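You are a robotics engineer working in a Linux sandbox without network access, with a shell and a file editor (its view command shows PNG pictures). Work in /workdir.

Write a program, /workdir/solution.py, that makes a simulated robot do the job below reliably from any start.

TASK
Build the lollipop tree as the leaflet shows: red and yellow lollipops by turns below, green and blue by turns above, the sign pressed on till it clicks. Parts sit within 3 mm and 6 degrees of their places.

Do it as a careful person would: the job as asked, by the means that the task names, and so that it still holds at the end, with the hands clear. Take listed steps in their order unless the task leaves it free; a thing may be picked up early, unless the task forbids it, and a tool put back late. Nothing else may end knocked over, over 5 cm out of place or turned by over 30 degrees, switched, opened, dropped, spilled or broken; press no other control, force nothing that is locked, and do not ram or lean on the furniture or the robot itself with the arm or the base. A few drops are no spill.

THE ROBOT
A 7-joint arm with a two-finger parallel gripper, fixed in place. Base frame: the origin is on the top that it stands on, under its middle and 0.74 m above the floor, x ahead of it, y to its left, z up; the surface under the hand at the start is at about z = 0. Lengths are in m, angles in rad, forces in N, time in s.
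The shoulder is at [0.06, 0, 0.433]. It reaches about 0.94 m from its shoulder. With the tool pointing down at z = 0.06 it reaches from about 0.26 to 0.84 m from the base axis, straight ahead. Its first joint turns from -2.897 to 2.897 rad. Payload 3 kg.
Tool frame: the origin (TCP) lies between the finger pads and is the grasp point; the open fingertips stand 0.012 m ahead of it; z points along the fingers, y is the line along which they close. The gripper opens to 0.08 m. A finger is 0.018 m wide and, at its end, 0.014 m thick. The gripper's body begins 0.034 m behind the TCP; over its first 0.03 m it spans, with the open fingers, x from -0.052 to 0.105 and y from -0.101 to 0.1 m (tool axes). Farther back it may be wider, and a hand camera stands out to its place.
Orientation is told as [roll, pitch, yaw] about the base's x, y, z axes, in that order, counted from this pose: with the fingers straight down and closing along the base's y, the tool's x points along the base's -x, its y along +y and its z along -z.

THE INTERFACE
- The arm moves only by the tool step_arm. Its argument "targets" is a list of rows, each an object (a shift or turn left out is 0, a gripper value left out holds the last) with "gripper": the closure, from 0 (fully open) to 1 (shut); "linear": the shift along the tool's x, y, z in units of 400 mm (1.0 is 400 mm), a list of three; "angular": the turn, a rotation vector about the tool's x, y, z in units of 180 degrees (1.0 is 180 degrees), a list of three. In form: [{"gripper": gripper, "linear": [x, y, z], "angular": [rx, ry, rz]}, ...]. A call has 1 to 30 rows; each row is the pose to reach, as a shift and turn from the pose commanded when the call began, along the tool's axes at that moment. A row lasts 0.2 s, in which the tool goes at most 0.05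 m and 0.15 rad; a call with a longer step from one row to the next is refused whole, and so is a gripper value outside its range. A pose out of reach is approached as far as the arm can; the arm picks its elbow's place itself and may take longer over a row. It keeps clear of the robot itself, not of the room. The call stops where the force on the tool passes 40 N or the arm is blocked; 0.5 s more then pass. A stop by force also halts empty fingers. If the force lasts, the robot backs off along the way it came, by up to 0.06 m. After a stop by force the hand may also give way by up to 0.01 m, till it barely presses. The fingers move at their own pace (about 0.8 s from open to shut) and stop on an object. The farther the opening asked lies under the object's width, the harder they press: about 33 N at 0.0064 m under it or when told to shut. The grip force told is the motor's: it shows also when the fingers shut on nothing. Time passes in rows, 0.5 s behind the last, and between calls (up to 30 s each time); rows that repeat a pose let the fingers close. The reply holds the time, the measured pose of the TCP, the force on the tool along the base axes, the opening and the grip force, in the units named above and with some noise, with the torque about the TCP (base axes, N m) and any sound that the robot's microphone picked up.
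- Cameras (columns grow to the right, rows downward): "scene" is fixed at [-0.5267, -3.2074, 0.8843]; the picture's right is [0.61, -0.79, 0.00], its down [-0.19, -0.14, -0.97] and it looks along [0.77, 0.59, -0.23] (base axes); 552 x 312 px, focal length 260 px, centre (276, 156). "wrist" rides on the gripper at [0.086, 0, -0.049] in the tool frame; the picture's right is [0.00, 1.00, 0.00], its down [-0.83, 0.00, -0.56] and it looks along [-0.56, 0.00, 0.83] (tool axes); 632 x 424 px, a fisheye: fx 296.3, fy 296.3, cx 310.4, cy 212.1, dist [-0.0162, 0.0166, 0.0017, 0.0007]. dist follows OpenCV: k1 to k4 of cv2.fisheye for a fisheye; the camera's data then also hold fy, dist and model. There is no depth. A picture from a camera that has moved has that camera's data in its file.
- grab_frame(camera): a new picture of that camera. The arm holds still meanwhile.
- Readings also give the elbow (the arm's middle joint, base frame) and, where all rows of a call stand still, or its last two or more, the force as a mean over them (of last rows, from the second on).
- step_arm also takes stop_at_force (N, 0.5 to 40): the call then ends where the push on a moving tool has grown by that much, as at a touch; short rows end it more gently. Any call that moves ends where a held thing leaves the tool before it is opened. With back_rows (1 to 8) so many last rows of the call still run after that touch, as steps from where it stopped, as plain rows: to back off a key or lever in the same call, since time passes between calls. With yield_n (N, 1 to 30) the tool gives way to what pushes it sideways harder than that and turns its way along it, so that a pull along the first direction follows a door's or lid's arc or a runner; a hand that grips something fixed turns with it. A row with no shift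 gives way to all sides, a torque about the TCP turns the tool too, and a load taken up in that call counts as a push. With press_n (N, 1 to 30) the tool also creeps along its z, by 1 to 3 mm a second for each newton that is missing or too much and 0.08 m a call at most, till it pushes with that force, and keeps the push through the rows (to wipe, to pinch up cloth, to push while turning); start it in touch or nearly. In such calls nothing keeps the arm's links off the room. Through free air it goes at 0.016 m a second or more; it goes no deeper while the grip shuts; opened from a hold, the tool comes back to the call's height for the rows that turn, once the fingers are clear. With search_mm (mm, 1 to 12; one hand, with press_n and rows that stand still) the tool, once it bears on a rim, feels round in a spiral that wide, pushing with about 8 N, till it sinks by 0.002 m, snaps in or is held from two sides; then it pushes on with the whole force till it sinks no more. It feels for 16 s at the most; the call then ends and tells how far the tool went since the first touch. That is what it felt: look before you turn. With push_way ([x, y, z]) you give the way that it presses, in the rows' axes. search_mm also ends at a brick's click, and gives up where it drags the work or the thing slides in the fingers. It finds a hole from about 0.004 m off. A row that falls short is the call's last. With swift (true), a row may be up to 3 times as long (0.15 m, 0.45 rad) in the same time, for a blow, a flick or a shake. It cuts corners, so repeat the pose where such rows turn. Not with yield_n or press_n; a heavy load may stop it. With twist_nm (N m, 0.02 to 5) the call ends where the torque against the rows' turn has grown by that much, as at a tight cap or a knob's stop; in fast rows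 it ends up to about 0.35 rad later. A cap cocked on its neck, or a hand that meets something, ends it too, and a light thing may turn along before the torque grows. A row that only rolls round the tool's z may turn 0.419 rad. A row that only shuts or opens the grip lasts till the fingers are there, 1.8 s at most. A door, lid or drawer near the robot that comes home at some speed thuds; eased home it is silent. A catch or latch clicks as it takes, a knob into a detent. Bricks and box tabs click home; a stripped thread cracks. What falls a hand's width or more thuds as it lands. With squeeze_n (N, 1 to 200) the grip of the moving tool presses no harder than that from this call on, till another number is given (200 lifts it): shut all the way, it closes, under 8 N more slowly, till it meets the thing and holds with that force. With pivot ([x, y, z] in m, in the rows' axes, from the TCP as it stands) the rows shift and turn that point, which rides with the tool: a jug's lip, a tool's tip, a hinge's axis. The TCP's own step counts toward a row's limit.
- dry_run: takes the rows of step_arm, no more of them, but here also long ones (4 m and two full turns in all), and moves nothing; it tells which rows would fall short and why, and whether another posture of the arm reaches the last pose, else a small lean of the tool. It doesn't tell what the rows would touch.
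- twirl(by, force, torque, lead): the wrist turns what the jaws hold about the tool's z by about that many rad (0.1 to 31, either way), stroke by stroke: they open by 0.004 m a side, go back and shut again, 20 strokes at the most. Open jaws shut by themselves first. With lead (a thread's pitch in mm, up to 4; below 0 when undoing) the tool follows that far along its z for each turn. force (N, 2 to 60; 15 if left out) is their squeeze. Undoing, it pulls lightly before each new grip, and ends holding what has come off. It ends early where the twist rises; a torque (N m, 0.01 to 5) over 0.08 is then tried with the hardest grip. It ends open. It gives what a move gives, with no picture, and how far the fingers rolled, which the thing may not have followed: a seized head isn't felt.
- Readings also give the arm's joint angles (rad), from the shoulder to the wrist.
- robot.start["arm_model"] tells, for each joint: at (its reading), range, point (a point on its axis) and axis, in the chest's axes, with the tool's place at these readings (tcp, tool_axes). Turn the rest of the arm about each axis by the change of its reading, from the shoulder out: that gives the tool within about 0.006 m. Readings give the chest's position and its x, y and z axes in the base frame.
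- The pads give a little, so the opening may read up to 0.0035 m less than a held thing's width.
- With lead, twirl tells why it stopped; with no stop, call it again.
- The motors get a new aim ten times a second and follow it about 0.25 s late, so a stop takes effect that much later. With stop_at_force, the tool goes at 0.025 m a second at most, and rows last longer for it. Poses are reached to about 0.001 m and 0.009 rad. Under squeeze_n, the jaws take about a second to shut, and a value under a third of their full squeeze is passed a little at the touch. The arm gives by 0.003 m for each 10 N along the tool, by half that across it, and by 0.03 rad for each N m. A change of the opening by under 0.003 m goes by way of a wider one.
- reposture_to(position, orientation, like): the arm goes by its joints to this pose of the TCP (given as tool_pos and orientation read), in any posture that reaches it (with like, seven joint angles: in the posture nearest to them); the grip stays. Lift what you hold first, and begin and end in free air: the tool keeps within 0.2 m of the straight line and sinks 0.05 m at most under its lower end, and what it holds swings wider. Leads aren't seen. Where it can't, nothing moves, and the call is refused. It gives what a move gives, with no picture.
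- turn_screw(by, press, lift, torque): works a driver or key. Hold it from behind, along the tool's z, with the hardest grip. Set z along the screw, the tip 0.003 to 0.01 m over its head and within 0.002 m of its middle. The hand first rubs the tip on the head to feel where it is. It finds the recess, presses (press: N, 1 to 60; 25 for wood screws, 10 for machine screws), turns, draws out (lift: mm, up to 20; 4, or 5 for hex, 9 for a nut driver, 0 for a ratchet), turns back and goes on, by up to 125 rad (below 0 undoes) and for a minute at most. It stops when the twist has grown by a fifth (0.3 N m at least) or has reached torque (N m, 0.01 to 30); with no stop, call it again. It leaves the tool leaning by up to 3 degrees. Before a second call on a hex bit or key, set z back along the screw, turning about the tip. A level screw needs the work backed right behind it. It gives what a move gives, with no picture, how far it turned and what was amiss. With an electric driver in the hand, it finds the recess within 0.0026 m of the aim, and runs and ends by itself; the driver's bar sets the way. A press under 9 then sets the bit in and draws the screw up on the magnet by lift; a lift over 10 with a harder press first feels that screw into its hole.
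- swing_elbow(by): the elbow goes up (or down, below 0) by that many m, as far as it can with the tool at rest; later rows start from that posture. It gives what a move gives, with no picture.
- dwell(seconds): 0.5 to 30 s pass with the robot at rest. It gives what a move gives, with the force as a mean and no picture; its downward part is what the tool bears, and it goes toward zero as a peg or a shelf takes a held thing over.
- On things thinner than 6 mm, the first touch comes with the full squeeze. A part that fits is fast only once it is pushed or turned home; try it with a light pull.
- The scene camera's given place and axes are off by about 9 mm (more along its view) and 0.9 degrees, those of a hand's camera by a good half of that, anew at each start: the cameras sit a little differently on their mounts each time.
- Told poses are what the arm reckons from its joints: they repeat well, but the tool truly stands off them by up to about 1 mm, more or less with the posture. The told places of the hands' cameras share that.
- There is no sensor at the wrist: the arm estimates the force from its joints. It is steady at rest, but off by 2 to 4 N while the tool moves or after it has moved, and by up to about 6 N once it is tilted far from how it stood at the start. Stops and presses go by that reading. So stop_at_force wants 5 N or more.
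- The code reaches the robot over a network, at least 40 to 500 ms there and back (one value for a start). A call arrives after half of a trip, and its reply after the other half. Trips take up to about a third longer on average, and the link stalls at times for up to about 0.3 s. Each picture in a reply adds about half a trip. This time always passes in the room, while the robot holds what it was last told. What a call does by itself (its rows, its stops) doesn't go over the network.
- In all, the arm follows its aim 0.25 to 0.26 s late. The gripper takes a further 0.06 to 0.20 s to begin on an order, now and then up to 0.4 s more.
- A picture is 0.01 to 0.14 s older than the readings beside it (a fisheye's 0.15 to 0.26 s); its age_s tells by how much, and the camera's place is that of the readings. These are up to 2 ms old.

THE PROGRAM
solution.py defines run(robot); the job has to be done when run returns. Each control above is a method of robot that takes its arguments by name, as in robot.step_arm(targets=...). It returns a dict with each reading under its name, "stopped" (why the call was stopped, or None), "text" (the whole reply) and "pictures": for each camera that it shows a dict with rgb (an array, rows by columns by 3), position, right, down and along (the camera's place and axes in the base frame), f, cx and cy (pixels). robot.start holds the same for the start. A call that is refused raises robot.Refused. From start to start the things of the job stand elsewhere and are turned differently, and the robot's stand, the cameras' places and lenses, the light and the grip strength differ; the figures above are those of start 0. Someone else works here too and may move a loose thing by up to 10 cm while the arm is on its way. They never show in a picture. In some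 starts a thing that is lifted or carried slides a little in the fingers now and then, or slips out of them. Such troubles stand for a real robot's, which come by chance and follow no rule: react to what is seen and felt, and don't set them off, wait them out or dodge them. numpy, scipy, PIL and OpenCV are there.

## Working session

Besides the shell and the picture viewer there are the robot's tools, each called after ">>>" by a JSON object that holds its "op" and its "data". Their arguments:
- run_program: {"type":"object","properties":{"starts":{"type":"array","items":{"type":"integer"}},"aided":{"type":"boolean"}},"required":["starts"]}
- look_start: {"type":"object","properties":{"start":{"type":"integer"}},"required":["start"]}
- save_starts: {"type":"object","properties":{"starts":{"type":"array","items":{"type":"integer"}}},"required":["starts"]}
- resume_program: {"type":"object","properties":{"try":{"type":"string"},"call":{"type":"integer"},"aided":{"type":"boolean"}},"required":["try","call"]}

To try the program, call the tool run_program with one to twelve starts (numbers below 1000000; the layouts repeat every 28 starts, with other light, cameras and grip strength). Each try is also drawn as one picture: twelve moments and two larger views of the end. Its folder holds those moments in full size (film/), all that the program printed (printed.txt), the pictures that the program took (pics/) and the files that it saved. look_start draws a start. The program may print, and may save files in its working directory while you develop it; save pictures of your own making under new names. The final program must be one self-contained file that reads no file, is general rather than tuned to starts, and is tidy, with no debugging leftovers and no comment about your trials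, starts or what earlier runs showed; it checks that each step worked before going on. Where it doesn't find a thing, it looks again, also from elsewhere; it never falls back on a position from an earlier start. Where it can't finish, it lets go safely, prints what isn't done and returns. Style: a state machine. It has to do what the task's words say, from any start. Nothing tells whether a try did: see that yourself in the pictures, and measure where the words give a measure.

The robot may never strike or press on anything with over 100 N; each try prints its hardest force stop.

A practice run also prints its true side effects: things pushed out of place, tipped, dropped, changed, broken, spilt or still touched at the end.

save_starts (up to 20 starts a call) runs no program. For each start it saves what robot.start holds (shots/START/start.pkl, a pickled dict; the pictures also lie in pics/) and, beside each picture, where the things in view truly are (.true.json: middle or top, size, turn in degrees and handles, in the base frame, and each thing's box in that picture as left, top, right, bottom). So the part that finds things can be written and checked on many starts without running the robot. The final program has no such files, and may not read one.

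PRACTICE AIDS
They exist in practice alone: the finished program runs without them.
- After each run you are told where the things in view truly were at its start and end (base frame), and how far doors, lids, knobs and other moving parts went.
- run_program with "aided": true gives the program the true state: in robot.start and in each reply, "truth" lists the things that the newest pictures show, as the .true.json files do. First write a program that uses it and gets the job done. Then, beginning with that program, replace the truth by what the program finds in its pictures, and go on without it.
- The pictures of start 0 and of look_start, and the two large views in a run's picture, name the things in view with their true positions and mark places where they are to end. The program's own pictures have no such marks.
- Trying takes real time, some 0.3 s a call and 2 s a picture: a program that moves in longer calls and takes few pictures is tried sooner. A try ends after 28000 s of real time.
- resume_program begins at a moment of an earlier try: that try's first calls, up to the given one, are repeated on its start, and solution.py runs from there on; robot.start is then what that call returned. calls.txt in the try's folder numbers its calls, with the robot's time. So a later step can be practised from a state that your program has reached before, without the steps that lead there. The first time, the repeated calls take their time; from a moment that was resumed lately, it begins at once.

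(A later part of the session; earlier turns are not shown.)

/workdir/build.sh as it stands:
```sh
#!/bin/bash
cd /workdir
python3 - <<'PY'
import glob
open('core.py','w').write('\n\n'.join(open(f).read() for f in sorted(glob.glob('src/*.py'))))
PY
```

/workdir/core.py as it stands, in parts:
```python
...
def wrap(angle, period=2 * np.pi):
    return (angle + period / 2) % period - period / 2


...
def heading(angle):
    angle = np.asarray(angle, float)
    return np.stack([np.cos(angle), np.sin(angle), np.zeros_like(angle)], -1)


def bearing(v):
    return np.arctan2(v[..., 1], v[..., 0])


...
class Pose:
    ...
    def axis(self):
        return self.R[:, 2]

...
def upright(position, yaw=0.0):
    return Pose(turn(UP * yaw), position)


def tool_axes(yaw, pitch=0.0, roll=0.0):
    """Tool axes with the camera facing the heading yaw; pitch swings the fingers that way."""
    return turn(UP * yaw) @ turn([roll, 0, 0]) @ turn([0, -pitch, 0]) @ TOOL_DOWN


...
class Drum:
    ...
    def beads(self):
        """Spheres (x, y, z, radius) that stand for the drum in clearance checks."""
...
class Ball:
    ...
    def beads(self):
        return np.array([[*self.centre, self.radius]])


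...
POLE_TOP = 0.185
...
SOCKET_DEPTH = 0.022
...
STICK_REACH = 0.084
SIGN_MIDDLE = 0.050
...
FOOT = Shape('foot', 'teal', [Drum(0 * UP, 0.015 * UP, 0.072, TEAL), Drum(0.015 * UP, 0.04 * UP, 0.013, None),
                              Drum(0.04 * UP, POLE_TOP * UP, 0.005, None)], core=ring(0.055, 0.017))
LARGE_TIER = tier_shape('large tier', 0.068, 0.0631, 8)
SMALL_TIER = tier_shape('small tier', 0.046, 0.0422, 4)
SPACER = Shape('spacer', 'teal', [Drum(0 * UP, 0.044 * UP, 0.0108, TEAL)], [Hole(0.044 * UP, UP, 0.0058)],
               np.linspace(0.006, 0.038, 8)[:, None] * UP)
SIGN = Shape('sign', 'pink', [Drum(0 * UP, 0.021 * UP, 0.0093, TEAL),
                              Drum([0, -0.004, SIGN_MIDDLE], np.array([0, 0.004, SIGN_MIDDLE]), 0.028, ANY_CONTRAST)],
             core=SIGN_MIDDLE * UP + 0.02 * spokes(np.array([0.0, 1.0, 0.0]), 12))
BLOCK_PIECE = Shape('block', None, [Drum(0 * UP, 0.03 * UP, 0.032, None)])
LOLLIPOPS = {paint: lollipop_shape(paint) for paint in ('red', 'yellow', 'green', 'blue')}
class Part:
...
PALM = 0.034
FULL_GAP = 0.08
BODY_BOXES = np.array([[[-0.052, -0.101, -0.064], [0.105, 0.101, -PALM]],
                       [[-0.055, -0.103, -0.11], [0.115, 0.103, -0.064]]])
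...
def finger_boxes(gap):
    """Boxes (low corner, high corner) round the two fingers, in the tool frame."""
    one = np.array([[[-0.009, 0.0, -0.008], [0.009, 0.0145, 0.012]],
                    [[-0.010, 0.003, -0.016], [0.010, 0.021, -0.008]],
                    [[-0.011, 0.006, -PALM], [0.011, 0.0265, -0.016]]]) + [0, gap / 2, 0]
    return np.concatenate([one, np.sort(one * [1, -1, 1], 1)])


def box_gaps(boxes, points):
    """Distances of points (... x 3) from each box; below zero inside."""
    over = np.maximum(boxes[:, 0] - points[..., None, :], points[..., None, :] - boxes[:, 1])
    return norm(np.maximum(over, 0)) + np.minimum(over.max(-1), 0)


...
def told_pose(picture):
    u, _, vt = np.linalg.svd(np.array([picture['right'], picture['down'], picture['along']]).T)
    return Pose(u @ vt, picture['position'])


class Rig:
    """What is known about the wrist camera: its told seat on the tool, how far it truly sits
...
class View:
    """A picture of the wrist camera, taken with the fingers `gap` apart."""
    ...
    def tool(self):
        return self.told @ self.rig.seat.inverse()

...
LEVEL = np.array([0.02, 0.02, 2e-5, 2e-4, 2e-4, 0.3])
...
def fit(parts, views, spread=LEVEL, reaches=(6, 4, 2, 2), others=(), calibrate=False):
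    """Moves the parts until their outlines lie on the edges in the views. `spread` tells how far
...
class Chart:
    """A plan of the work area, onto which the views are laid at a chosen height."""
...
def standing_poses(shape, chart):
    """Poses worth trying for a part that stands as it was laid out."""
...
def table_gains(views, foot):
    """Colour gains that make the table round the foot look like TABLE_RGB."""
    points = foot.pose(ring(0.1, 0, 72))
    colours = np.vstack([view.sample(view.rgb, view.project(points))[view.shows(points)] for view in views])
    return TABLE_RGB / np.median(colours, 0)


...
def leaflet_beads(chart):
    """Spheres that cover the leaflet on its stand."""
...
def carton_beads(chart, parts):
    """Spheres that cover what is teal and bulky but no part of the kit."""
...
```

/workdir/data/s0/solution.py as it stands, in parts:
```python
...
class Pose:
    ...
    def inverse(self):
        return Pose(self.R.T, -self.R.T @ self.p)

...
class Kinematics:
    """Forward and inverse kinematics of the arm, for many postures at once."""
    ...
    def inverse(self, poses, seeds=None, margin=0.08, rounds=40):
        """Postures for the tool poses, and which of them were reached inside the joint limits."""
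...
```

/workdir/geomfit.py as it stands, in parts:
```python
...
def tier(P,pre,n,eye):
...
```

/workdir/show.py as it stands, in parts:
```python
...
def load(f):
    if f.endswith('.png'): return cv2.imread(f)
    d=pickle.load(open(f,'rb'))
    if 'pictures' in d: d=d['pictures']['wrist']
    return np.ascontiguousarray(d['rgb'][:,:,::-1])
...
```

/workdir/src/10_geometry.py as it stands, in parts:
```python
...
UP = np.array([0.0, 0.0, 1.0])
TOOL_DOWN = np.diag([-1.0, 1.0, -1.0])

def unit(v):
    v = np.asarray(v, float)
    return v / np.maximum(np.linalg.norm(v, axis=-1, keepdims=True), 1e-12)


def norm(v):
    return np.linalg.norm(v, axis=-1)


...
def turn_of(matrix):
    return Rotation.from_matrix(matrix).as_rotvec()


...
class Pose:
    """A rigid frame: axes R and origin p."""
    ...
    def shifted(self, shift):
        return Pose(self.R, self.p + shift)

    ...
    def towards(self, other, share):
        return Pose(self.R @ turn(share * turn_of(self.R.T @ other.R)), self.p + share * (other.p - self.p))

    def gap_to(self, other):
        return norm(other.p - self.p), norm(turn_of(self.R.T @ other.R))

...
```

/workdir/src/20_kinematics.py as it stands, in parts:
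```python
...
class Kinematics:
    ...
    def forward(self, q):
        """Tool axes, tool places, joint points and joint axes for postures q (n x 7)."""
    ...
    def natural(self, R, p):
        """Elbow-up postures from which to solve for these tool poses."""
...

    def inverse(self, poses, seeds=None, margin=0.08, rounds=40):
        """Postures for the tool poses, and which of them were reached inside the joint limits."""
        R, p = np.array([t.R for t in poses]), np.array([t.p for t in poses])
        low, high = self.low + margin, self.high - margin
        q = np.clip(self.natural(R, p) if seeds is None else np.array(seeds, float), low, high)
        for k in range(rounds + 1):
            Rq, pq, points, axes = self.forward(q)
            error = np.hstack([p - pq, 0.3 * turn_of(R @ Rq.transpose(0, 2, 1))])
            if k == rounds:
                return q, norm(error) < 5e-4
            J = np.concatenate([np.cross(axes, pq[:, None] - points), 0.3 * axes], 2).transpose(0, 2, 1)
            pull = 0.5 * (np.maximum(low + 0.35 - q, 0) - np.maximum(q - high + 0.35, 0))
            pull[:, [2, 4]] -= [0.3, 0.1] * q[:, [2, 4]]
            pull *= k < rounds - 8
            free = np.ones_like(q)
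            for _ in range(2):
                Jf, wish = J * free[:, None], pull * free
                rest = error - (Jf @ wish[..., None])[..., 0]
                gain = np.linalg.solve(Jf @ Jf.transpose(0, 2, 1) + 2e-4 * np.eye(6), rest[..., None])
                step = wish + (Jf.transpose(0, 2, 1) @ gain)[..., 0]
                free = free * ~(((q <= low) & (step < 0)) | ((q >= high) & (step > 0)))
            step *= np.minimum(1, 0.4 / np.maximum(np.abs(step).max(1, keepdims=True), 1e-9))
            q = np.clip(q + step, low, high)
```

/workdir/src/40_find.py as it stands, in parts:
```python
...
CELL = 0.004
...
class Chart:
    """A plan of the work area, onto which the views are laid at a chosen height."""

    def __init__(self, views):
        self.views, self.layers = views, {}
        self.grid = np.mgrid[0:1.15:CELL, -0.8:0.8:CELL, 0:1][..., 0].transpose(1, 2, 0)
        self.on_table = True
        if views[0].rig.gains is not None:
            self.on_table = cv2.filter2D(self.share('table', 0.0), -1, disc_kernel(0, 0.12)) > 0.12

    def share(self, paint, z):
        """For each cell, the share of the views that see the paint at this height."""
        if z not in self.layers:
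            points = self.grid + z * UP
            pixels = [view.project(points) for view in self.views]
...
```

View /workdir/tmp/m1.png

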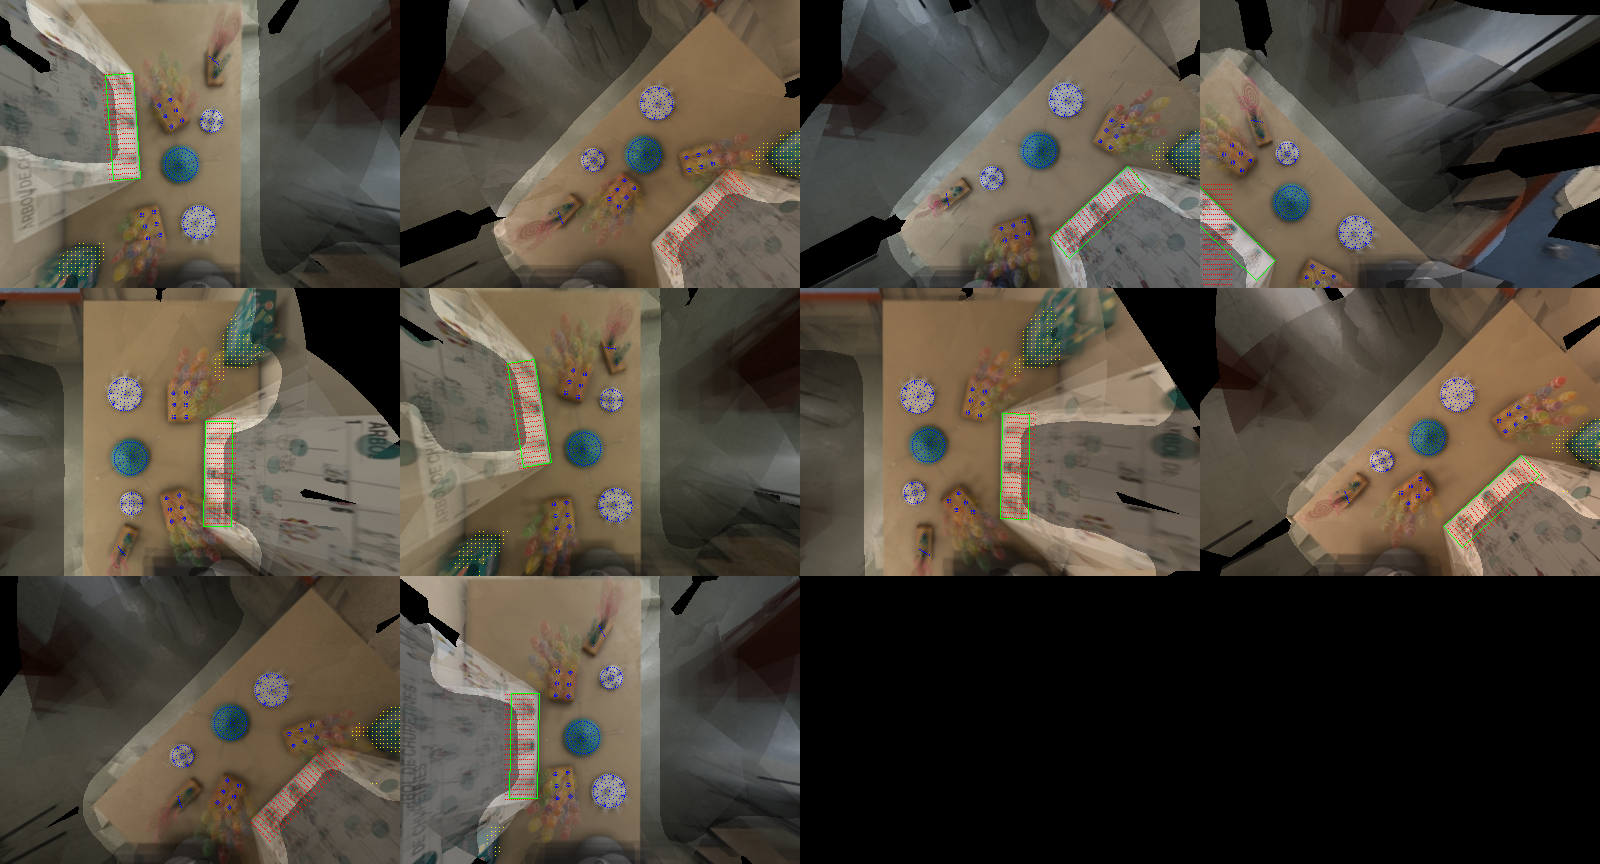

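```bash
cd /workdir && python3 - <<'E'
from dev import *
np.set_printoptions(precision=3,suppress=True,linewidth=200)
st=pickle.load(open('data/s0/start.pkl','rb'))
K=Kinematics(st); print(K.low,K.high); print(K.points); print(K.axes); print(K.tool.inverse()(K.points))
print([k for k in st])
for s in range(28):
    try: st=pickle.load(open(f'shots/{s}/start.pkl','rb'))
    except: continue
    print(s,st['tool_pos'],st['orientation'],st['chest position'],st['finger_gap'],end=' | ')
E
sed -n 1,12p runs/007_start2/calls.txt; tail -22 runs/007_start2/calls.txt; tail -60 runs/007_start2/solution.py
```

```text
[-2.862 -1.728 -2.862  0.105 -2.862 -0.576 -3.648] [2.862 1.728 2.862 3.037 2.862 3.124 2.077]
[[ 0.06   0.     0.433]
 [ 0.06   0.     0.433]
 [ 0.059 -0.001  0.749]
 [ 0.126  0.047  0.749]
 [ 0.403  0.245  0.554]
 [ 0.403  0.245  0.554]
 [ 0.475  0.297  0.447]]
[[ 0.     0.     1.   ]
 [-0.572  0.82   0.   ]
 [-0.003 -0.002  1.   ]
 [-0.582  0.813  0.   ]
 [ 0.605  0.432 -0.669]
 [-0.582  0.813 -0.   ]
 [ 0.001  0.    -1.   ]]
[[ 0.415 -0.297 -0.087]
 [ 0.415 -0.297 -0.087]
 [ 0.416 -0.297 -0.403]
 [ 0.348 -0.249 -0.403]
 [ 0.072 -0.051 -0.207]
 [ 0.072 -0.051 -0.207]
 [ 0.    -0.    -0.1  ]]
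['stopped', 'text', 'clock', 'tool_pos', 'orientation', 'contact_force', 'moment', 'finger_gap', 'grip_force', 'joint angles', 'elbow', 'chest position', 'chest axes', 'truth', 'pictures', 'arm_model']
0 [0.4751, 0.2968, 0.3467] [0.0, 0.0, 0.0] [0.0001, -0.0, 0.4331] 0.08 | 1 [0.3342, -0.3969, 0.3148] [0.0, 0.0, 0.002] [-0.0001, 0.0001, 0.4331] 0.0801 | 2 [0.3952, -0.2425, 0.2842] [0.0, 0.0, 0.002] [0.0002, 0.0001, 0.4331] 0.08 | 3 [0.5221, 0.064, 0.3267] [0.002, 0.002, -0.003] [-0.0, 0.0, 0.433] 0.0801 | 4 [0.4779, 0.0819, 0.2765] [0.0, 0.0, 0.0] [-0.0001, 0.0001, 0.4331] 0.08 | 5 [0.4048, -0.2677, 0.2925] [0.0, 0.0, 0.0] [0.0001, 0.0001, 0.433] 0.08 | 6 [0.0392, 0.4598, 0.2935] [0.003, 0.0, 0.0] [-0.0001, 0.0001, 0.4329] 0.08 | 7 [0.4787, -0.0781, 0.3409] [0.0, 0.0, 0.0] [-0.0, -0.0001, 0.433] 0.08 | 8 [0.3855, -0.3303, 0.3336] [0.0, 0.0, 0.0] [0.0001, -0.0, 0.4331] 0.0801 | 9 [0.3027, 0.3267, 0.2477] [0.001, 0.0, 0.001] [0.0, -0.0001, 0.4329] 0.08 | 10 [0.2921, 0.3341, 0.2495] [-0.002, 0.0, 0.0] [-0.0001, -0.0001, 0.433] 0.08 | 11 [0.5186, 0.2106, 0.3371] [0.0, 0.0, -0.002] [-0.0, -0.0002, 0.4328] 0.08 | 12 [0.4782, -0.0823, 0.2961] [0.0, 0.0, 0.0] [0.0, 0.0002, 0.4329] 0.0801 | 13 [0.2646, 0.4107, 0.3057] [0.0, 0.0, 0.0] [0.0, 0.0001, 0.4332] 0.08 | 14 [0.5093, 0.1286, 0.3437] [0.0, 0.002, 0.0] [-0.0001, 0.0001, 0.4329] 0.0801 | 15 [0.4679, -0.1286, 0.3377] [0.0, 0.0, 0.0] [0.0001, -0.0001, 0.4329] 0.08 | 17 [0.4677, 0.1292, 0.3251] [0.0, 0.002, 0.0] [-0.0, -0.0, 0.4331] 0.08 | 18 [0.4534, -0.0754, 0.3062] [0.0, 0.0, -0.002] [0.0001, 0.0002, 0.433] 0.08 | 19 [0.3656, -0.3294, 0.2878] [0.0, 0.0, 0.0] [0.0, 0.0001, 0.4331] 0.0801 | 20 [0.4598, -0.1556, 0.3221] [0.0, 0.0, 0.0] [0.0, -0.0002, 0.433] 0.0801 | 21 [0.4806, -0.0644, 0.2889] [0.0, 0.0, 0.0] [0.0, 0.0, 0.4329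] 0.0801 | 22 [0.4512, 0.1771, 0.3077] [0.0, 0.002, 0.0] [0.0002, 0.0, 0.4329] 0.08 | 23 [0.3059, -0.3088, 0.3466] [0.0, 0.0, 0.0] [-0.0, 0.0, 0.4332] 0.0799 | 24 [0.4828, -0.044, 0.3172] [-0.004, 0.0, 0.004] [0.0001, -0.0, 0.433] 0.08 | 25 [0.4724, -0.1092, 0.3368] [0.0, 0.0, 0.002] [0.0001, -0.0001, 0.4328] 0.08 | 26 [0.3236, 0.3429, 0.2694] [0.0, 0.0, 0.0] [-0.0001, 0.0, 0.4331] 0.0799 | 27 [0.4601, -0.0139, 0.2887] [0.0, -0.001, 0.0] [0.0001, 0.0, 0.4331] 0.08 | 1 0.8 s step_arm
2 3.6 s reposture_to
3 5.5 s step_arm
4 7.5 s step_arm
5 7.7 s grab_frame
6 9.5 s step_arm
7 10.8 s step_arm
8 13.0 s step_arm
9 13.2 s grab_frame
10 15.7 s reposture_to
11 17.4 s step_arm
12 17.5 s grab_frame
49 72.7 s step_arm
50 74.2 s step_arm
51 74.3 s grab_frame
52 75.2 s step_arm
53 78.6 s reposture_to
54 80.9 s step_arm
55 82.7 s step_arm
56 82.9 s grab_frame
57 84.2 s step_arm
58 85.5 s step_arm
59 88.1 s step_arm
60 88.2 s grab_frame
61 91.3 s reposture_to
62 92.7 s step_arm
63 92.9 s grab_frame
64 94.9 s step_arm
65 95.0 s grab_frame
66 97.3 s step_arm
67 97.4 s grab_frame
68 98.8 s step_arm
69 100.2 s step_arm
70 100.4 s grab_frame
            s.last=s.r.step_arm(targets=[s.row(t,grip) for t in P[i:i+30]],**kw)
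            if s.last['stopped'] or s.meas().gap_to(P[i:i+30][-1])[0]>0.005:
                print('STOP',s.last['text']); s.aim=s.meas(); return False
            s.aim=P[i:i+30][-1]
        return True
    def jump(s,T,seed=None):
        q,ok=s.K.inverse([T],seed)
        if not ok[0]: print('no ik',T.p); return False
        t0=s.last['clock']
        try:
            s.last=s.r.reposture_to(position=T.p.tolist(),orientation=Rotation.from_matrix(T.R@TOOL_DOWN.T).as_euler('xyz').tolist(),like=q[0].tolist())
        except s.r.Refused as e:
            print('refused',e); return False
        s.aim=T
        print('jump dt',round(s.last['clock']-t0,1),'dq',(np.array(s.last['joint angles'])-q[0]).round(2),'err',np.round(s.meas().gap_to(T),4),s.last['stopped'])
        return True
    def snap(s,name):
        st=dict(s.last); st.update(s.r.grab_frame(camera='wrist')); st['aimR']=s.aim.R; st['aimp']=s.aim.p
        pickle.dump(st,open(f'v{s.k:02d}_{name}.pkl','wb')); s.k+=1
        return st
    def view(s,name,t,d,yaw,pitch,via=0.33,roll=0):
        T=look_pose(t,d,yaw,pitch,roll)
        if not s.K.inverse([T])[1][0]: print('no ik',name,s.k); return
        if via:
            s.line(s.aim.shifted(UP*max(0,via-s.aim.p[2])))
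            if not s.jump(T.shifted(UP*max(0,via-T.p[2]))): return
        s.line(T,hold=3)
        return s.snap(name)
    def brief(s,tag):
        l=s.last
        extra={k:l[k] for k in l if k not in ('stopped','text','clock','tool_pos','orientation','contact_force','moment','finger_gap','grip_force','joint angles','elbow','chest position','chest axes','truth','pictures','taken','mean force',"joints allow a turn about the tool's z of")}
        print(tag,l['clock'],l['tool_pos'],'F',l['contact_force'],l.get('mean force'),'gap',l['finger_gap'],l['grip_force'],l['stopped'],extra)
    def grip(s,g,**kw):
        s.last=s.r.step_arm(targets=[{'gripper':g}],**kw); s.brief('grip')
    def truth(s,name):
        st=s.snap(name)
        for t in st.get('truth',[]):
            if 'lolli' not in t['name'] or t['tilt']>3: print('   ',t['name'],t['centre'],t['yaw'],t['tilt'],t['foot_top_z'])
def run(robot):
    a=A(robot)
    off=np.array([-0.0004,-0.00045,0])
    F=np.array([0.53064,-0.1261,0])+off
    def carry(p,yaw,z,gap,zhi,zlo,name,yaw2=None):
        T=Pose(tool_axes(yaw),np.array([p[0],p[1],z])+off)
        a.line(a.aim.shifted(UP*max(0,0.28-a.aim.p[2])))
        a.jump(T.shifted(UP*(0.28-z)))
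        a.line(T.shifted(UP*0.04),grip=1-gap/0.08); a.line(T,step=0.01,hold=2); a.brief('at'); a.snap(name+'_pre')
        a.grip(1.0)
        a.line(T.shifted(UP*0.03),step=0.01); a.line(T.shifted(UP*(0.28-z)),hold=2); a.brief('lifted'); a.truth(name+'_held')
        R=tool_axes(yaw if yaw2 is None else yaw2)
        a.jump(Pose(R,F+UP*0.28)); a.line(Pose(R,F+UP*zhi),hold=3); a.brief('over'); a.truth(name+'_over')
        a.line(Pose(R,F+UP*zlo),step=0.005,stop_at_force=6); a.brief('down'); a.truth(name+'_down')
    def release(name):
        a.grip(0.4); a.line(a.aim.shifted(UP*0.1),hold=1); a.brief('up'); a.truth(name+'_done')
    carry([0.72517,-0.27627],-0.3,0.034,0.042,0.185+0.034+0.005,0.153,'L'); release('L')
    carry([0.36027,0.08228],2.0,0.054,0.04,0.185+0.042+0.005,0.153,'P'); release('P')
    carry([0.47014,0.03247],0.0,0.034,0.042,0.185+0.034+0.005,0.14,'S'); release('S')
    carry([0.33157,0.146],3.039,0.078,0.03,0.185+0.066+0.005,0.22,'G')
    a.line(a.aim.shifted(-UP*0.015),step=0.002,stop_at_force=25); a.brief('press'); a.truth('G_pressed')
    release('G')
```

```bash
cd /workdir && python3 - <<'E'
p='src/40_find.py'; s=open(p).read()
s=s.replace('''    """A plan of the work area, onto which the views are laid at a chosen height."""

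    def __init__(self, views):
        self.views, self.layers = views, {}
        self.grid = np.mgrid[0:1.15:CELL, -0.8:0.8:CELL, 0:1][..., 0].transpose(1, 2, 0)
''','''    """A plan of the area about a centre, onto which the views are laid at a chosen height."""

    def __init__(self, views, centre, reach):
        self.views, self.layers = views, {}
        self.grid = np.mgrid[-reach:reach:CELL, -reach:reach:CELL, 0:1][..., 0].transpose(1, 2, 0) + centre * FLAT
''')
open(p,'w').write(s)
p='src/10_geometry.py'; s=open(p).read()
s=s.replace("TOOL_DOWN =","FLAT = np.array([1.0, 1.0, 0.0])\nTOOL_DOWN =",1)
open(p,'w').write(s)
E
cat > src/50_arm.py <<'E'
# ---------------------------------------------------------------- the arm

ROW_TURN = 0.12
MOST_ROWS = 30


class Arm:
    """Moves the tool, works the gripper and takes pictures."""

    def __init__(self, robot):
        self.robot, self.kinematics = robot, Kinematics(robot.start)
        self.offset, self.sounds = np.zeros(3), []
        self.note(robot.start)
        self.seats = []
        self.rig = Rig(self.told.inverse() @ told_pose(robot.start['pictures']['wrist']))

    def note(self, reply):
        self.told = Pose(Rotation.from_euler('xyz', reply['orientation']).as_matrix() @ TOOL_DOWN, reply['tool_pos'])
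        self.posture, self.gap = np.array(reply['joint angles']), reply['finger_gap']
        self.stopped = reply['stopped']
        self.sounds += [str(reply['heard'])] if reply.get('heard') else []

    @property
    def pose(self):
        """The tool's pose, in the frame in which the camera measures."""
        return self.told.shifted(self.offset)

    def call(self, control, **arguments):
        try:
            self.note(control(**arguments))
        except self.robot.Refused as refusal:
            self.stopped = str(refusal)
        return not self.stopped

    def near(self, pose):
        distance, angle = self.pose.gap_to(pose)
        return distance < 0.004 and angle < 0.04

    def move(self, *poses, step=0.04, rest=0, **options):
        """Goes along straight lines through the poses; tells whether the last was reached."""
        path = [self.pose]
        for pose in poses:
            start, (distance, angle) = path[-1], path[-1].gap_to(pose)
            count = max(1, int(np.ceil(max(distance / step, angle / ROW_TURN))))
            path += [start.towards(pose, k / count) for k in range(1, count + 1)]
        path = path[1:] + path[-1:] * rest
        for first in range(0, len(path), MOST_ROWS):
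            chunk, back = path[first:first + MOST_ROWS], self.pose.inverse()
            rows = [{'linear': (move.p / 0.4).tolist(), 'angular': (turn_of(move.R) / np.pi).tolist()}
                    for move in (back @ pose for pose in chunk)]
            if not (self.call(self.robot.step_arm, targets=rows, **options) and self.near(chunk[-1])):
                return False
        return True

    def travel(self, pose, posture):
        """Goes by the joints, through free air, to the pose in that posture."""
        orientation = Rotation.from_matrix(pose.R @ TOOL_DOWN.T).as_euler('xyz')
        return self.call(self.robot.reposture_to, position=(pose.p - self.offset).tolist(),
                         orientation=orientation.tolist(), like=posture.tolist()) and self.near(pose)

    def set_gap(self, gap):
        self.call(self.robot.step_arm, targets=[{'gripper': float(np.clip(1 - gap / FULL_GAP, 0, 1))}])

    def look(self, learn_seat=False):
        view = View(self.robot.grab_frame(camera='wrist')['pictures']['wrist'], self.rig, self.gap)
        if learn_seat:
            self.seats.append(self.told.inverse() @ view.told)
            self.rig.seat = Pose(Rotation.from_matrix([seat.R for seat in self.seats]).mean().as_matrix(),
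                                 np.mean([seat.p for seat in self.seats], 0))
        self.offset = np.clip(view.tool.p - self.told.p, -0.0015, 0.0015)
        return view
E
cat > src/55_plan.py <<'E'
# ---------------------------------------------------------------- planning

TRAVEL_HEIGHT = 0.40
LOOSE_TOP = 0.115
FINGER_ROOM, BODY_ROOM = 0.006, 0.02
LEAST_ROOM = 0.25


def box_beads(low, high, radius):
    """Spheres that fill a box."""
    steps = [np.linspace(a + radius, b - radius, int((b - a) / radius)) for a, b in zip(low, high)]
    centres = np.stack(np.meshgrid(*steps), -1).reshape(-1, 3)
    return np.column_stack([centres, np.full(len(centres), radius)])


ROBOT_BEADS = np.vstack([box_beads((0.1, -0.13, 0.055), (0.175, 0.22, 0.1), 0.02),
                         [[0.06, 0, z, 0.075] for z in np.arange(0.14, 0.5, 0.05)]])


def hand_room(poses, gap, beads):
    """For each tool pose, the free space round the hand, as a share of what is comfortable."""
    boxes = np.concatenate([finger_boxes(gap), BODY_BOXES])
    comfort = np.where(np.arange(len(boxes)) < len(boxes) - len(BODY_BOXES), FINGER_ROOM, BODY_ROOM)
    rooms = []
    for pose in poses:
        lowest = pose.p[2] + (boxes * pose.R[2]).min(1).sum(1)
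        local = pose.inverse()(beads[:, :3])
        close = np.all(np.abs(local - [0.03, 0, -0.05]) - beads[:, 3:] < [0.11, 0.125, 0.085], 1)
        gaps = box_gaps(boxes, local[close]) - beads[close, 3:]
        rooms.append(min(np.min(gaps / comfort, initial=1), np.min(lowest / comfort)))
    return np.array(rooms)


def link_room(kinematics, postures, beads):
    """Like hand_room, for the forearm and the wrist."""
    R, _, points, _ = kinematics.forward(postures)
    flange, elbow, wrist = points[:, 6], points[:, 3], points[:, 4]
    centres = np.stack([flange - depth * R[:, :, 2] for depth in (0.03, 0.09, 0.14)]
                       + [wrist + share * (elbow - wrist) for share in (0, 0.2, 0.4)], 1)
    gaps = np.min(norm(centres[:, :, None] - beads[:, :3]) - beads[:, 3], 2, initial=1)
    return (np.minimum(gaps, centres[..., 2]).min(1) - 0.06) / BODY_ROOM


def along(path, spacing=0.02):
    """Poses at short intervals along a path."""
    return [a.towards(b, share) for a, b in zip(path, path[1:])
            for share in np.linspace(0, 1, int(a.gap_to(b)[0] / spacing) + 2)[1:]]


def raised(pose, height):
    return pose.shifted(UP * max(height - pose.p[2], 0))


def aloft(pose):
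    """The pose at travelling height over this one, kept off the robot's own body."""
    out = (pose.p - ROBOT_BEADS[-1, :3]) * FLAT
    return raised(pose, TRAVEL_HEIGHT).shifted(unit(out) * max(0.3 - norm(out), 0))


class Route:
    """A way for the tool from travelling height down to a contact: `path` holds its poses."""

    def __init__(self, path, cost=0.0, choice=None):
        self.path, self.cost, self.choice, self.posture = path, cost, choice, None


def best_route(kinematics, routes, gap, beads):
    """The cheapest of the routes that the arm can follow with room to spare, or None."""
    rooms = hand_room([route.path[-1] for route in routes], gap, beads)
    routes = [route for route, room in zip(routes, rooms) if room > LEAST_ROOM]
    for twist in ([0] * 7, [-0.8, 0, 0.8, 0, 0, 0, 0], [0.8, 0, -0.8, 0, 0, 0, 0],
                  [0, 0, 0, 0, 1.5, 0, 0], [0, 0, 0, 0, -1.5, 0, 0]) if routes else ():
        ends = [route.path[-1] for route in routes]
        postures = kinematics.natural(np.array([end.R for end in ends]), np.array([end.p for end in ends])) + twist
        reached, strain = np.ones(len(routes), bool), np.zeros(len(routes))
        for k in reversed(range(len(routes[0].path))):
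            before = postures
            postures, solved = kinematics.inverse([route.path[k] for route in routes], before)
            reached &= solved & (link_room(kinematics, postures, beads) > LEAST_ROOM)
            reached &= (k == len(routes[0].path) - 1) | (np.abs(postures - before).max(1) < 1.0)
            strain = np.maximum(strain, kinematics.strain(postures))
        best = None
        for k in sorted(np.flatnonzero(reached), key=lambda k: routes[k].cost + strain[k]):
            cost = routes[k].cost + strain[k]
            if best is not None and cost >= best.cost:
                break
            room = hand_room(along(routes[k].path), gap, beads).min()
            cost += 2 * (1 - room) ** 2
            if room > LEAST_ROOM and (best is None or cost < best.cost):
                best = Route(routes[k].path, cost, routes[k].choice)
                best.posture = postures[k]
        if best is not None:
            return best
    return None
E
python3 - <<'E'
p='/workdir/src/20_kinematics.py'; s=open(p).read()
s=s.replace('''    def inverse(self, poses''','''    def strain(self, q):
        """How awkward the postures are: near a joint's limit, stretched out or twisted."""
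        spare = np.minimum(q - self.low, self.high - q)
        spare[:, 3] = np.minimum(spare[:, 3], q[:, 3] - 0.45)
        return np.sum((np.maximum(0.35 - spare, 0) / 0.25) ** 2, 1) + 0.1 * np.sum(q[:, [2, 4]] ** 2, 1)

    def inverse(self, poses''')
open(p,'w').write(s)
E
```

```text
(no output)
```

```bash
cd /workdir && python3 - <<'E'
p='/workdir/src/55_plan.py'; s=open(p).read()
s=s.replace('''    """A way for the tool from travelling height down to a contact: `path` holds its poses."""

    def __init__(self, path, cost=0.0, choice=None):
        self.path, self.cost, self.choice, self.posture = path, cost, choice, None
''','''    """A way for the tool from travelling height down to a contact (path) and off again (back)."""

    def __init__(self, path, back, choice, cost):
        self.path, self.back, self.choice, self.cost, self.posture = path, back, choice, cost, None
''')
s=s.replace('''            cost = routes[k].cost + strain[k]
            if best is not None and cost >= best.cost:
                break
            room = hand_room(along(routes[k].path), gap, beads).min()
            cost += 2 * (1 - room) ** 2
            if room > LEAST_ROOM and (best is None or cost < best.cost):
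                best = Route(routes[k].path, cost, routes[k].choice)
                best.posture = postures[k]
''','''            route, cost = routes[k], routes[k].cost + strain[k]
            if best is not None and cost >= best.cost:
                break
            room = hand_room(along(route.path + route.back), gap, beads).min()
            cost += 2 * (1 - room) ** 2
            if room > LEAST_ROOM and (best is None or cost < best.cost):
                best = Route(route.path, route.back, route.choice, cost)
                best.posture = postures[k]
''')
s+='''

# ---------------------------------------------------------------- grips and routes

FULL_TURN = np.arange(0, 2 * np.pi, np.pi / 18)
BACK_OFF = Pose(p=(0, 0, -0.035))
ENTRY_GAP = 0.008


class Grip:
    """How a part is taken: where on its axis, how wide it is there, and the tool's leans (pitch,
    roll) against that axis."""

    def __init__(self, height, width, opening, pitches, rolls=(0.0,)):
        self.height, self.width, self.opening = height, width, opening
        self.leans = sorted(((pitch, roll) for pitch in pitches for roll in rolls), key=lean_cost)

    def tool(self, yaw, lean):
        """The tool's pose in the part's frame."""
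        return Pose(tool_axes(yaw, *lean), self.height * UP)


def lean_cost(lean):
    return 1.5 * lean[0] ** 2 + 4 * lean[1] ** 2


GRIPS = {LARGE_TIER: Grip(0.034, 0.026, 0.04, (0, 0.15, 0.3, -0.2, -0.35)),
         SMALL_TIER: Grip(0.034, 0.026, 0.038, (0, 0.15, 0.3, -0.2, -0.35)),
         SPACER: Grip(0.04, 0.0216, 0.036, (0, 0.25, 0.45, 0.6, 0.75, -0.3)),
         SIGN: Grip(SIGN_MIDDLE + 0.01, 0.008, 0.06, (0, 0.25, 0.45, 0.6, 0.75, 0.9, 1.05, -0.3))}
GRIPS.update({shape: Grip(0.0, 0.032, 0.044, (0, 0.2, 0.4, 0.6, 0.8, -0.2, -0.38), (0, 0.3, -0.3))
              for shape in LOLLIPOPS.values()})


def pick_route(part, yaw, lean):
    grasp = part.pose @ GRIPS[part.shape].tool(yaw, lean)
    beads = part.beads()
    clear = grasp.shifted(UP * max(LOOSE_TOP - np.min(beads[:, 2] - beads[:, 3]), 0.05))
    askew = wrap(yaw, np.pi) if part.shape is SIGN else 0.0
    return Route([aloft(clear), clear, grasp @ BACK_OFF, grasp], [clear], (yaw, lean), 2 * askew ** 2)


def pick_routes(part, lean):
    return [pick_route(part, yaw, lean) for yaw in FULL_TURN if part.shape is not SIGN or abs(wrap(yaw, np.pi)) < 1.0]


def pole_route(tree, shape, hold, yaw):
    """The way onto the pole, as far down as the palm allows. The yaw counts from the part below."""
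    goal = tree.seat(shape, tree.guide.pose.yaw + yaw)
    seated = goal @ hold.inverse()
    entry = seated.shifted(UP * (POLE_TOP + ENTRY_GAP - goal.p[2]))
    room = (PALM - 0.002 - 0.005 * norm(seated.axis * FLAT)) / -seated.axis[2]
    end = seated if shape is SIGN else raised(seated, POLE_TOP - room)
    above = entry.shifted(0.04 * UP)
    return Route([aloft(above), above, entry, end], [end @ BACK_OFF, above], yaw, 0.0)


def socket_route(tree, hold, socket, spin):
    goal = tree.lollipop_seat(*socket) @ upright((0, 0, 0), spin)
    end = goal @ hold.inverse()
    entry = end.shifted(goal.axis * (SOCKET_DEPTH + ENTRY_GAP))
    above = entry.shifted(goal.axis * 0.04)
    outward = unit(end.R[:, 0] * FLAT) @ unit(goal.axis * FLAT)
    return Route([aloft(above), above, entry, end], [end @ BACK_OFF, above], (socket, spin), 1 - outward)


def fit_route(tree, shape, hold, choice):
    return pole_route(tree, shape, hold, choice) if shape in SEATS else socket_route(tree, hold, *choice)


def fit_routes(tree, shape, hold):
    if shape in SEATS:
        yaws = {SMALL_TIER: np.arange(8) * np.pi / 4, SIGN: np.arange(4) * np.pi / 2}.get(shape, FULL_TURN)
        return [pole_route(tree, shape, hold, yaw) for yaw in yaws]
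    routes = [socket_route(tree, hold, socket, spin) for socket in tree.open_sockets(shape.paint) for spin in FULL_TURN]
    return [route for route in routes if route.cost < 0.9]
'''
open(p,'w').write(s)
E
cat > src/45_tree.py <<'E'
# ---------------------------------------------------------------- the tree

SEATS = {LARGE_TIER: 0.040, SPACER: 0.074, SMALL_TIER: 0.118, SIGN: 0.169}
TIER_PAINTS = {LARGE_TIER: ('red', 'yellow'), SMALL_TIER: ('green', 'blue')}
ON_POLE = np.array([0.005, 0.005, 1e-4, 0.002, 0.002, 0.1])


class Tree:
    """The foot, the parts on its pole from the bottom up, and the paint in each filled socket."""

    def __init__(self, foot):
        self.stack, self.filled = [foot], {}

    def part(self, shape):
        return next(part for part in self.stack if part.shape is shape)

    @property
    def guide(self):
        """The uppermost wide part, by which the pole is located."""
        return [part for part in self.stack if part.shape not in (SPACER, SIGN)][-1]

    def seat(self, shape, yaw=0.0):
        return upright(self.guide.pose.p * FLAT + SEATS[shape] * UP, yaw)

    def lollipop_seat(self, tier, index):
        return self.part(tier).pose @ tier.mouths[index] @ Pose(p=(0, 0, STICK_REACH - SOCKET_DEPTH))

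    def parts(self):
        return self.stack + [Part(LOLLIPOPS[paint], self.lollipop_seat(*socket))
                             for socket, paint in self.filled.items()]

    def paint_for(self, tier, index):
        """As the leaflet shows from above: greens in line with the sign, reds under the upper sockets."""
        first, second = TIER_PAINTS[tier]
        for (other_tier, other), paint in self.filled.items():
            if other_tier is tier:
                return first if (paint == first) == ((index - other) % 2 == 0) else second
        over = self.part(SIGN if tier is SMALL_TIER else SMALL_TIER).pose.yaw
        period = 4 * np.pi / len(tier.mouths)
        return first if abs(wrap(bearing(self.lollipop_seat(tier, index).axis) - over, period)) < period / 4 else second

    def open_sockets(self, paint):
        return [(tier, index) for tier in TIER_PAINTS for index in range(len(tier.mouths))
                if (tier, index) not in self.filled and self.paint_for(tier, index) == paint]

    def wanted(self):
        """The shapes that may go on next, in the leaflet's order."""
        if len(self.stack) <= len(SEATS):
            return [list(SEATS)[len(self.stack) - 1]]
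        for paints in TIER_PAINTS.values():
            shapes = [LOLLIPOPS[paint] for paint in paints if self.open_sockets(paint)]
            if shapes:
                return shapes
        return []

    def track(self, part, views, others):
        """Measures one of its parts anew and takes the rest along; tells whether it was seen."""
        others = [other for other in self.parts() if other is not part] + list(others)
        found, score = best_fit(part.shape, [upright(part.pose.p, part.pose.yaw)], views, others,
                                LEVEL if part.shape is FOOT else ON_POLE)
        if score < 0.5:
            return False
        shift = (found.pose.p - part.pose.p) * FLAT
        for other in self.stack:
            other.pose = other.pose.shifted(shift)
        part.pose = Pose(found.pose.R, part.pose.p)
        return True
E
cat > src/70_job.py <<'E'
# ---------------------------------------------------------------- the job

IN_HAND = np.array([0.001, 0.001, 0.001, 0.05, 0.05, 0.1])
TOUCH = 6.0


class Job:
    """The state machine: each state is a method that returns the next one."""

    def __init__(self, robot):
        self.arm = Arm(robot)
        self.tree, self.loose, self.blocks, self.fixtures = None, [], [], ROBOT_BEADS
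        self.part = self.hold = self.route = None
        self.setbacks = 0

    def run(self):
        state = self.seek_foot
        while state:
            state = state()

    # ---- what stands about

    def others(self):
        return [part for part in self.tree.parts() + self.loose + self.blocks if part is not self.part]

    def beads(self, pole=True):
        beads = np.vstack([self.fixtures] + [part.beads() for part in self.others()])
        return beads if pole else beads[norm((beads[:, :3] - self.tree.guide.pose.p) * FLAT) > 0.002]

    def rise(self):
        return self.arm.pose.p[2] > TRAVEL_HEIGHT - 0.005 or self.arm.move(aloft(self.arm.pose))

    def view_from(self, pose, learn_seat=False):
        postures, reached = self.arm.kinematics.inverse([pose])
        if reached[0] and self.arm.travel(pose, postures[0]):
            self.arm.move(pose)
            return [self.arm.look(learn_seat)]
        return []

    def setback(self, reason, state):
        print(reason)
        self.setbacks += 1
        return state if self.setbacks < 8 else self.finish

    # ---- states

    def seek_foot(self):
        views = [self.arm.look()]
        self.rise()
        for angle in (0.0, 0.7, -0.7, 1.3, -1.3, None):
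            poses = standing_poses(FOOT, Chart(views, np.array([0.4, 0, 0]), 0.8))
            if poses:
                self.tree = Tree(Part(FOOT, poses[0]))
                return self.survey
            if angle is not None:
                views += self.view_from(Pose(tool_axes(angle, -0.2), 0.45 * heading(angle) + 0.42 * UP))
        return self.finish

    def survey(self):
        rig, foot = self.arm.rig, self.tree.stack[0]
        self.rise()
        self.arm.set_gap(FULL_GAP)
        views, first = [], rig.gains is None
        for k, side in enumerate((-1.55, 0.0, 1.55, 3.1)):
            yaw = bearing(foot.pose.p - self.arm.kinematics.points[0]) + side
            high = Pose(tool_axes(yaw, -0.3), foot.pose.p - 0.08 * heading(yaw) + 0.41 * UP)
            low = Pose(tool_axes(yaw), foot.pose.p - 0.02 * heading(yaw) + (0.27 if first else 0.33) * UP)
            for pose in (low, high) if k % 2 else (high, low):
                views += self.view_from(pose, first)
        if first:
            foot.pose = standing_poses(FOOT, Chart(views, foot.pose.p, 0.25))[0]
            fit([foot], views, reaches=(12, 8, 5, 3), calibrate=True)
            rig.gains = table_gains(views, foot)
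        chart = Chart(views, foot.pose.p, 0.75)
        self.loose = []
        for shape in list(SEATS)[len(self.tree.stack) - 1:]:
            part, score = best_fit(shape, standing_poses(shape, chart), views, self.tree.parts(), within=2.0)
            if score > 0.6:
                self.loose.append(part)
                if first and shape in TIER_PAINTS:
                    fit([foot] + self.loose, views, reaches=(4, 3, 2, 2), calibrate=True)
        self.blocks = []
        for paint, shape in LOLLIPOPS.items():
            found = []
            for pose in standing_poses(shape, chart):
                block = Part(BLOCK_PIECE, upright(pose.p * FLAT))
                found.append((*best_fit(shape, [pose], views, [block], reaches=(4, 3, 2, 2), within=1.6), block))
            count = (4 if paint in TIER_PAINTS[LARGE_TIER] else 2) - list(self.tree.filled.values()).count(paint)
            for part, score, block in sorted(found, key=lambda entry: -entry[1])[:count]:
                if score > 0.25:
                    self.loose.append(part)
                    self.blocks.append(block)
        self.fixtures = np.vstack([ROBOT_BEADS, leaflet_beads(chart), carton_beads(chart, self.loose + [foot])])
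        return self.choose

    def plan_pick(self):
        """The best route to the part with a grip that can also bring it home."""
        grip, best, best_cost = GRIPS[self.part.shape], None, np.inf
        around, at_tree = np.vstack([self.beads(), self.part.beads()]), self.beads(pole=False)
        for lean in grip.leans:
            if lean_cost(lean) + 0.2 >= best_cost:
                break
            pick = best_route(self.arm.kinematics, pick_routes(self.part, lean), grip.opening, around)
            if pick and lean_cost(lean) + pick.cost < best_cost:
                hold = grip.tool(0.0, lean).inverse()
                home = best_route(self.arm.kinematics, fit_routes(self.tree, self.part.shape, hold), grip.opening,
                                  at_tree)
                if home and lean_cost(lean) + pick.cost + home.cost < best_cost:
                    best, best_cost = pick, lean_cost(lean) + pick.cost + home.cost
        return best

    def choose(self):
        wanted = self.tree.wanted()
        if not wanted:
            return self.finish
        for self.part in sorted((part for part in self.loose if part.shape in wanted), key=lambda p: norm(p.pose.p)):
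            self.route = self.plan_pick()
            if self.route:
                return self.approach
        self.part = None
        return self.setback('No part to go on with was found within reach.', self.survey)

    def approach(self):
        arm, part = self.arm, self.part
        self.rise()
        arm.travel(self.route.path[0], self.route.posture)
        arm.set_gap(GRIPS[part.shape].opening)
        for stage in (1, 2):
            if not arm.move(self.route.path[stage], rest=1):
                return self.setback('The way to the part was barred.', self.survey)
            found, score = best_fit(part.shape, [part.pose], [arm.look()], self.others(), within=2.0)
            if score < 0.4:
                arm.move(self.route.path[1])
                return self.setback('The part is no longer where it was.', self.survey)
            part.pose = found.pose
            self.route = pick_route(part, *self.route.choice)
        return self.grasp

    def grasp(self):
        arm, part, grip = self.arm, self.part, GRIPS[self.part.shape]
        if not arm.move(*self.route.path[2:], step=0.01, stop_at_force=10):
            arm.move(*self.route.path[2:0:-1])
            return self.setback('The fingers met something.', self.survey)
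        arm.set_gap(0.0)
        if abs(arm.gap - grip.width) > 0.004:
            arm.set_gap(grip.opening)
            arm.move(*self.route.path[2:0:-1])
            return self.setback('The grip missed.', self.survey)
        if part.shape is SIGN:
            part.pose = part.pose @ upright((0, 0, 0), wrap(self.route.choice[0], np.pi))
        self.hold = arm.pose.inverse() @ part.pose
        self.loose.remove(part)
        arm.move(arm.pose.shifted(0.03 * UP), step=0.01)
        arm.move(*self.route.back, rest=1)
        return self.carry

    def gauge(self, view):
        """Measures how the part sits in the fingers; tells whether it is there."""
        self.part.pose = view.tool @ self.hold
        found, score = best_fit(self.part.shape, [self.part.pose], [view], self.others(), IN_HAND, within=2.0)
        if score > 0.3:
            self.part.pose, self.hold = found.pose, view.tool.inverse() @ found.pose
        return score > 0.3

    def carry(self):
        arm, shape = self.arm, self.part.shape
        if not self.gauge(arm.look()):
            return self.setback('The part is not in the fingers.', self.finish)
        self.route = best_route(arm.kinematics, fit_routes(self.tree, shape, self.hold), GRIPS[shape].opening,
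                                self.beads(pole=False))
        if not self.route:
            return self.setback('No way home.', self.finish)
        self.rise()
        arm.travel(self.route.path[0], self.route.posture)
        return self.align

    def align(self):
        arm, shape, choice = self.arm, self.part.shape, self.route.choice
        guide = self.tree.guide if shape in SEATS else self.tree.part(choice[0][0])
        for stage in (0, 1, 2, 2, 2):
            if not arm.move(self.route.path[stage], rest=1):
                return self.setback('The way to the tree was barred.', self.finish)
            view = arm.look()
            if not self.gauge(view):
                return self.setback('The part is not in the fingers.', self.finish)
            if not self.tree.track(guide, [view], [self.part]):
                return self.setback('The tree is no longer where it was.', self.finish)
            self.route = fit_route(self.tree, shape, self.hold, choice)
            if stage == 2 and norm((arm.pose @ self.hold).p - (self.route.path[2] @ self.hold).p) < 0.001:
                break
        return self.insert

    def insert(self):
        arm, shape, (entry, end) = self.arm, self.part.shape, self.route.path[2:]
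        way = unit(end.p - entry.p)
        arm.move(entry)
        arm.sounds = []
        arm.move(end.shifted(way * (0.004 if shape not in SEATS or shape is SIGN else 0)), step=0.002 if shape not in (LARGE_TIER, SPACER) else 0.005, stop_at_force=TOUCH)
        print('insert short', round((end.p - arm.pose.p) @ way, 4), arm.stopped, arm.sounds)
        if (end.p - arm.pose.p) @ way > 0.008:
            arm.move(entry)
            return self.setback('The part did not go in.', self.align)
        return self.release

    def release(self):
        arm, shape = self.arm, self.part.shape
        pose = arm.pose @ self.hold
        arm.set_gap(GRIPS[shape].opening)
        arm.move(arm.pose @ BACK_OFF, step=0.02)
        arm.move(self.route.back[-1], rest=1)
        if shape in SEATS:
            self.tree.stack.append(Part(shape, self.tree.seat(shape, pose.yaw)))
        else:
            self.tree.filled[self.route.choice[0]] = shape.paint
        arm.look()
        self.part = self.hold = None
        return self.choose

    def finish(self):
        self.rise()
        return None


def run(robot):
    Job(robot).run()
E
cat > harness.py <<'E'


# ================= DEV HARNESS
import pickle as _pk, time as _tm, sys as _sys, traceback as _tb
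class _Rec:
    def __init__(s, robot):
        s._r, s.start, s.Refused, s.n = robot, robot.start, robot.Refused, 0
        s.f = open('rec.pkl', 'wb'); _pk.dump(('start', {}, robot.start), s.f)
    def __getattr__(s, name):
        def f(**kw):
            s.n += 1
            try: r = getattr(s._r, name)(**kw)
            except s.Refused as e:
                _pk.dump((name, kw, str(e)), s.f); _log('   REFUSED', name, e); raise
            _pk.dump((name, kw, r), s.f); s.f.flush()
            if r.get('stopped') or r.get('heard'): _log('   call', s.n, name, 'stopped:', r.get('stopped'), 'heard:', r.get('heard'), r.get('contact_force'))
            s.clock = r.get('clock', getattr(s, 'clock', 0))
            return r
        return f
_LOG = None
def _log(*a):
    print(*a, file=_LOG or _sys.stdout, flush=True)
def _f(p): return np.round(np.array(p) * 1000, 1).tolist()
_print = print
def _instrument(rec):
    g = globals()
    def wrap_state(name):
        fn = getattr(Job, name)
        def w(self, *a, **k):
            t = _tm.time(); n = rec.n
            _log(f'[{n}] t={getattr(rec, "clock", 0):.0f} {name}', self.part.shape.name if self.part else '')
            r = fn(self, *a, **k)
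            if name in ('choose', 'carry') and self.route is not None and self.part: _log('   route', self.part.shape.name, _f(self.part.pose.p), _fmt(self.route.choice), round(self.route.cost, 2), np.round(self.route.posture, 2) if self.route.posture is not None else '', f'{_tm.time() - t:.1f}s')
            if name == 'survey': _log('   loose', [(p.shape.name[:6], _f(p.pose.p)) for p in self.loose], 'foot', _f(self.tree.stack[0].pose.p), 'err', _f(self.arm.rig.error))
            return r
        setattr(Job, name, w)
    for name in _STATES: 
        if hasattr(Job, name): wrap_state(name)
    bf = g['best_fit']
    def best_fit(shape, poses, views, *a, **k):
        p, s = bf(shape, poses, views, *a, **k)
        if len(views) == 1 and p is not None:
            d = poses[0].inverse() @ p.pose
            _log(f'   fit@{rec.n} {shape.name} score {s:.2f} shift', _f(p.pose.p - poses[0].p), 'turn', np.round(np.degrees(turn_of(d.R)), 1).tolist())
            _FITS.append((rec.n, shape.name, p.pose.R, p.pose.p, poses[0].R, poses[0].p, s, views[0].rig.error, views[0].rig.gains, views[0].rig.seat.R, views[0].rig.seat.p))
        return p, s
    g['best_fit'] = best_fit
    sb = Job.setback
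    def setback(self, reason, *a):
        _log('   SETBACK', reason, '|', self.arm.stopped); return sb(self, reason, *a)
    Job.setback = setback
def _fmt(c):
    if isinstance(c, tuple): return '(' + ' '.join(_fmt(x) for x in c) + ')'
    return c.name if isinstance(c, Shape) else str(round(float(c), 2))
_FITS = []
_STATES = 'seek_foot survey choose approach grasp carry align insert release finish check inspect put_back press search'.split()
_run = run
def run(robot):
    global _LOG
    _LOG = open('log.txt', 'w')
    rec = _Rec(robot); _instrument(rec); t = _tm.time()
    try: _run(rec)
    except Exception: _log(_tb.format_exc()); print(_tb.format_exc()[-600:])
    _pk.dump(_FITS, open('fits.pkl', 'wb'))
    print('calls', rec.n, 'clock', rec.clock, 'real', round(_tm.time() - t))
E
cat > mk.sh <<'E'
#!/bin/bash
cd /workdir; ./build.sh; cat core.py harness.py > solution.py; python3 -c "import solution"
E
chmod +x mk.sh; ./mk.sh
```

```text
(no output)
```

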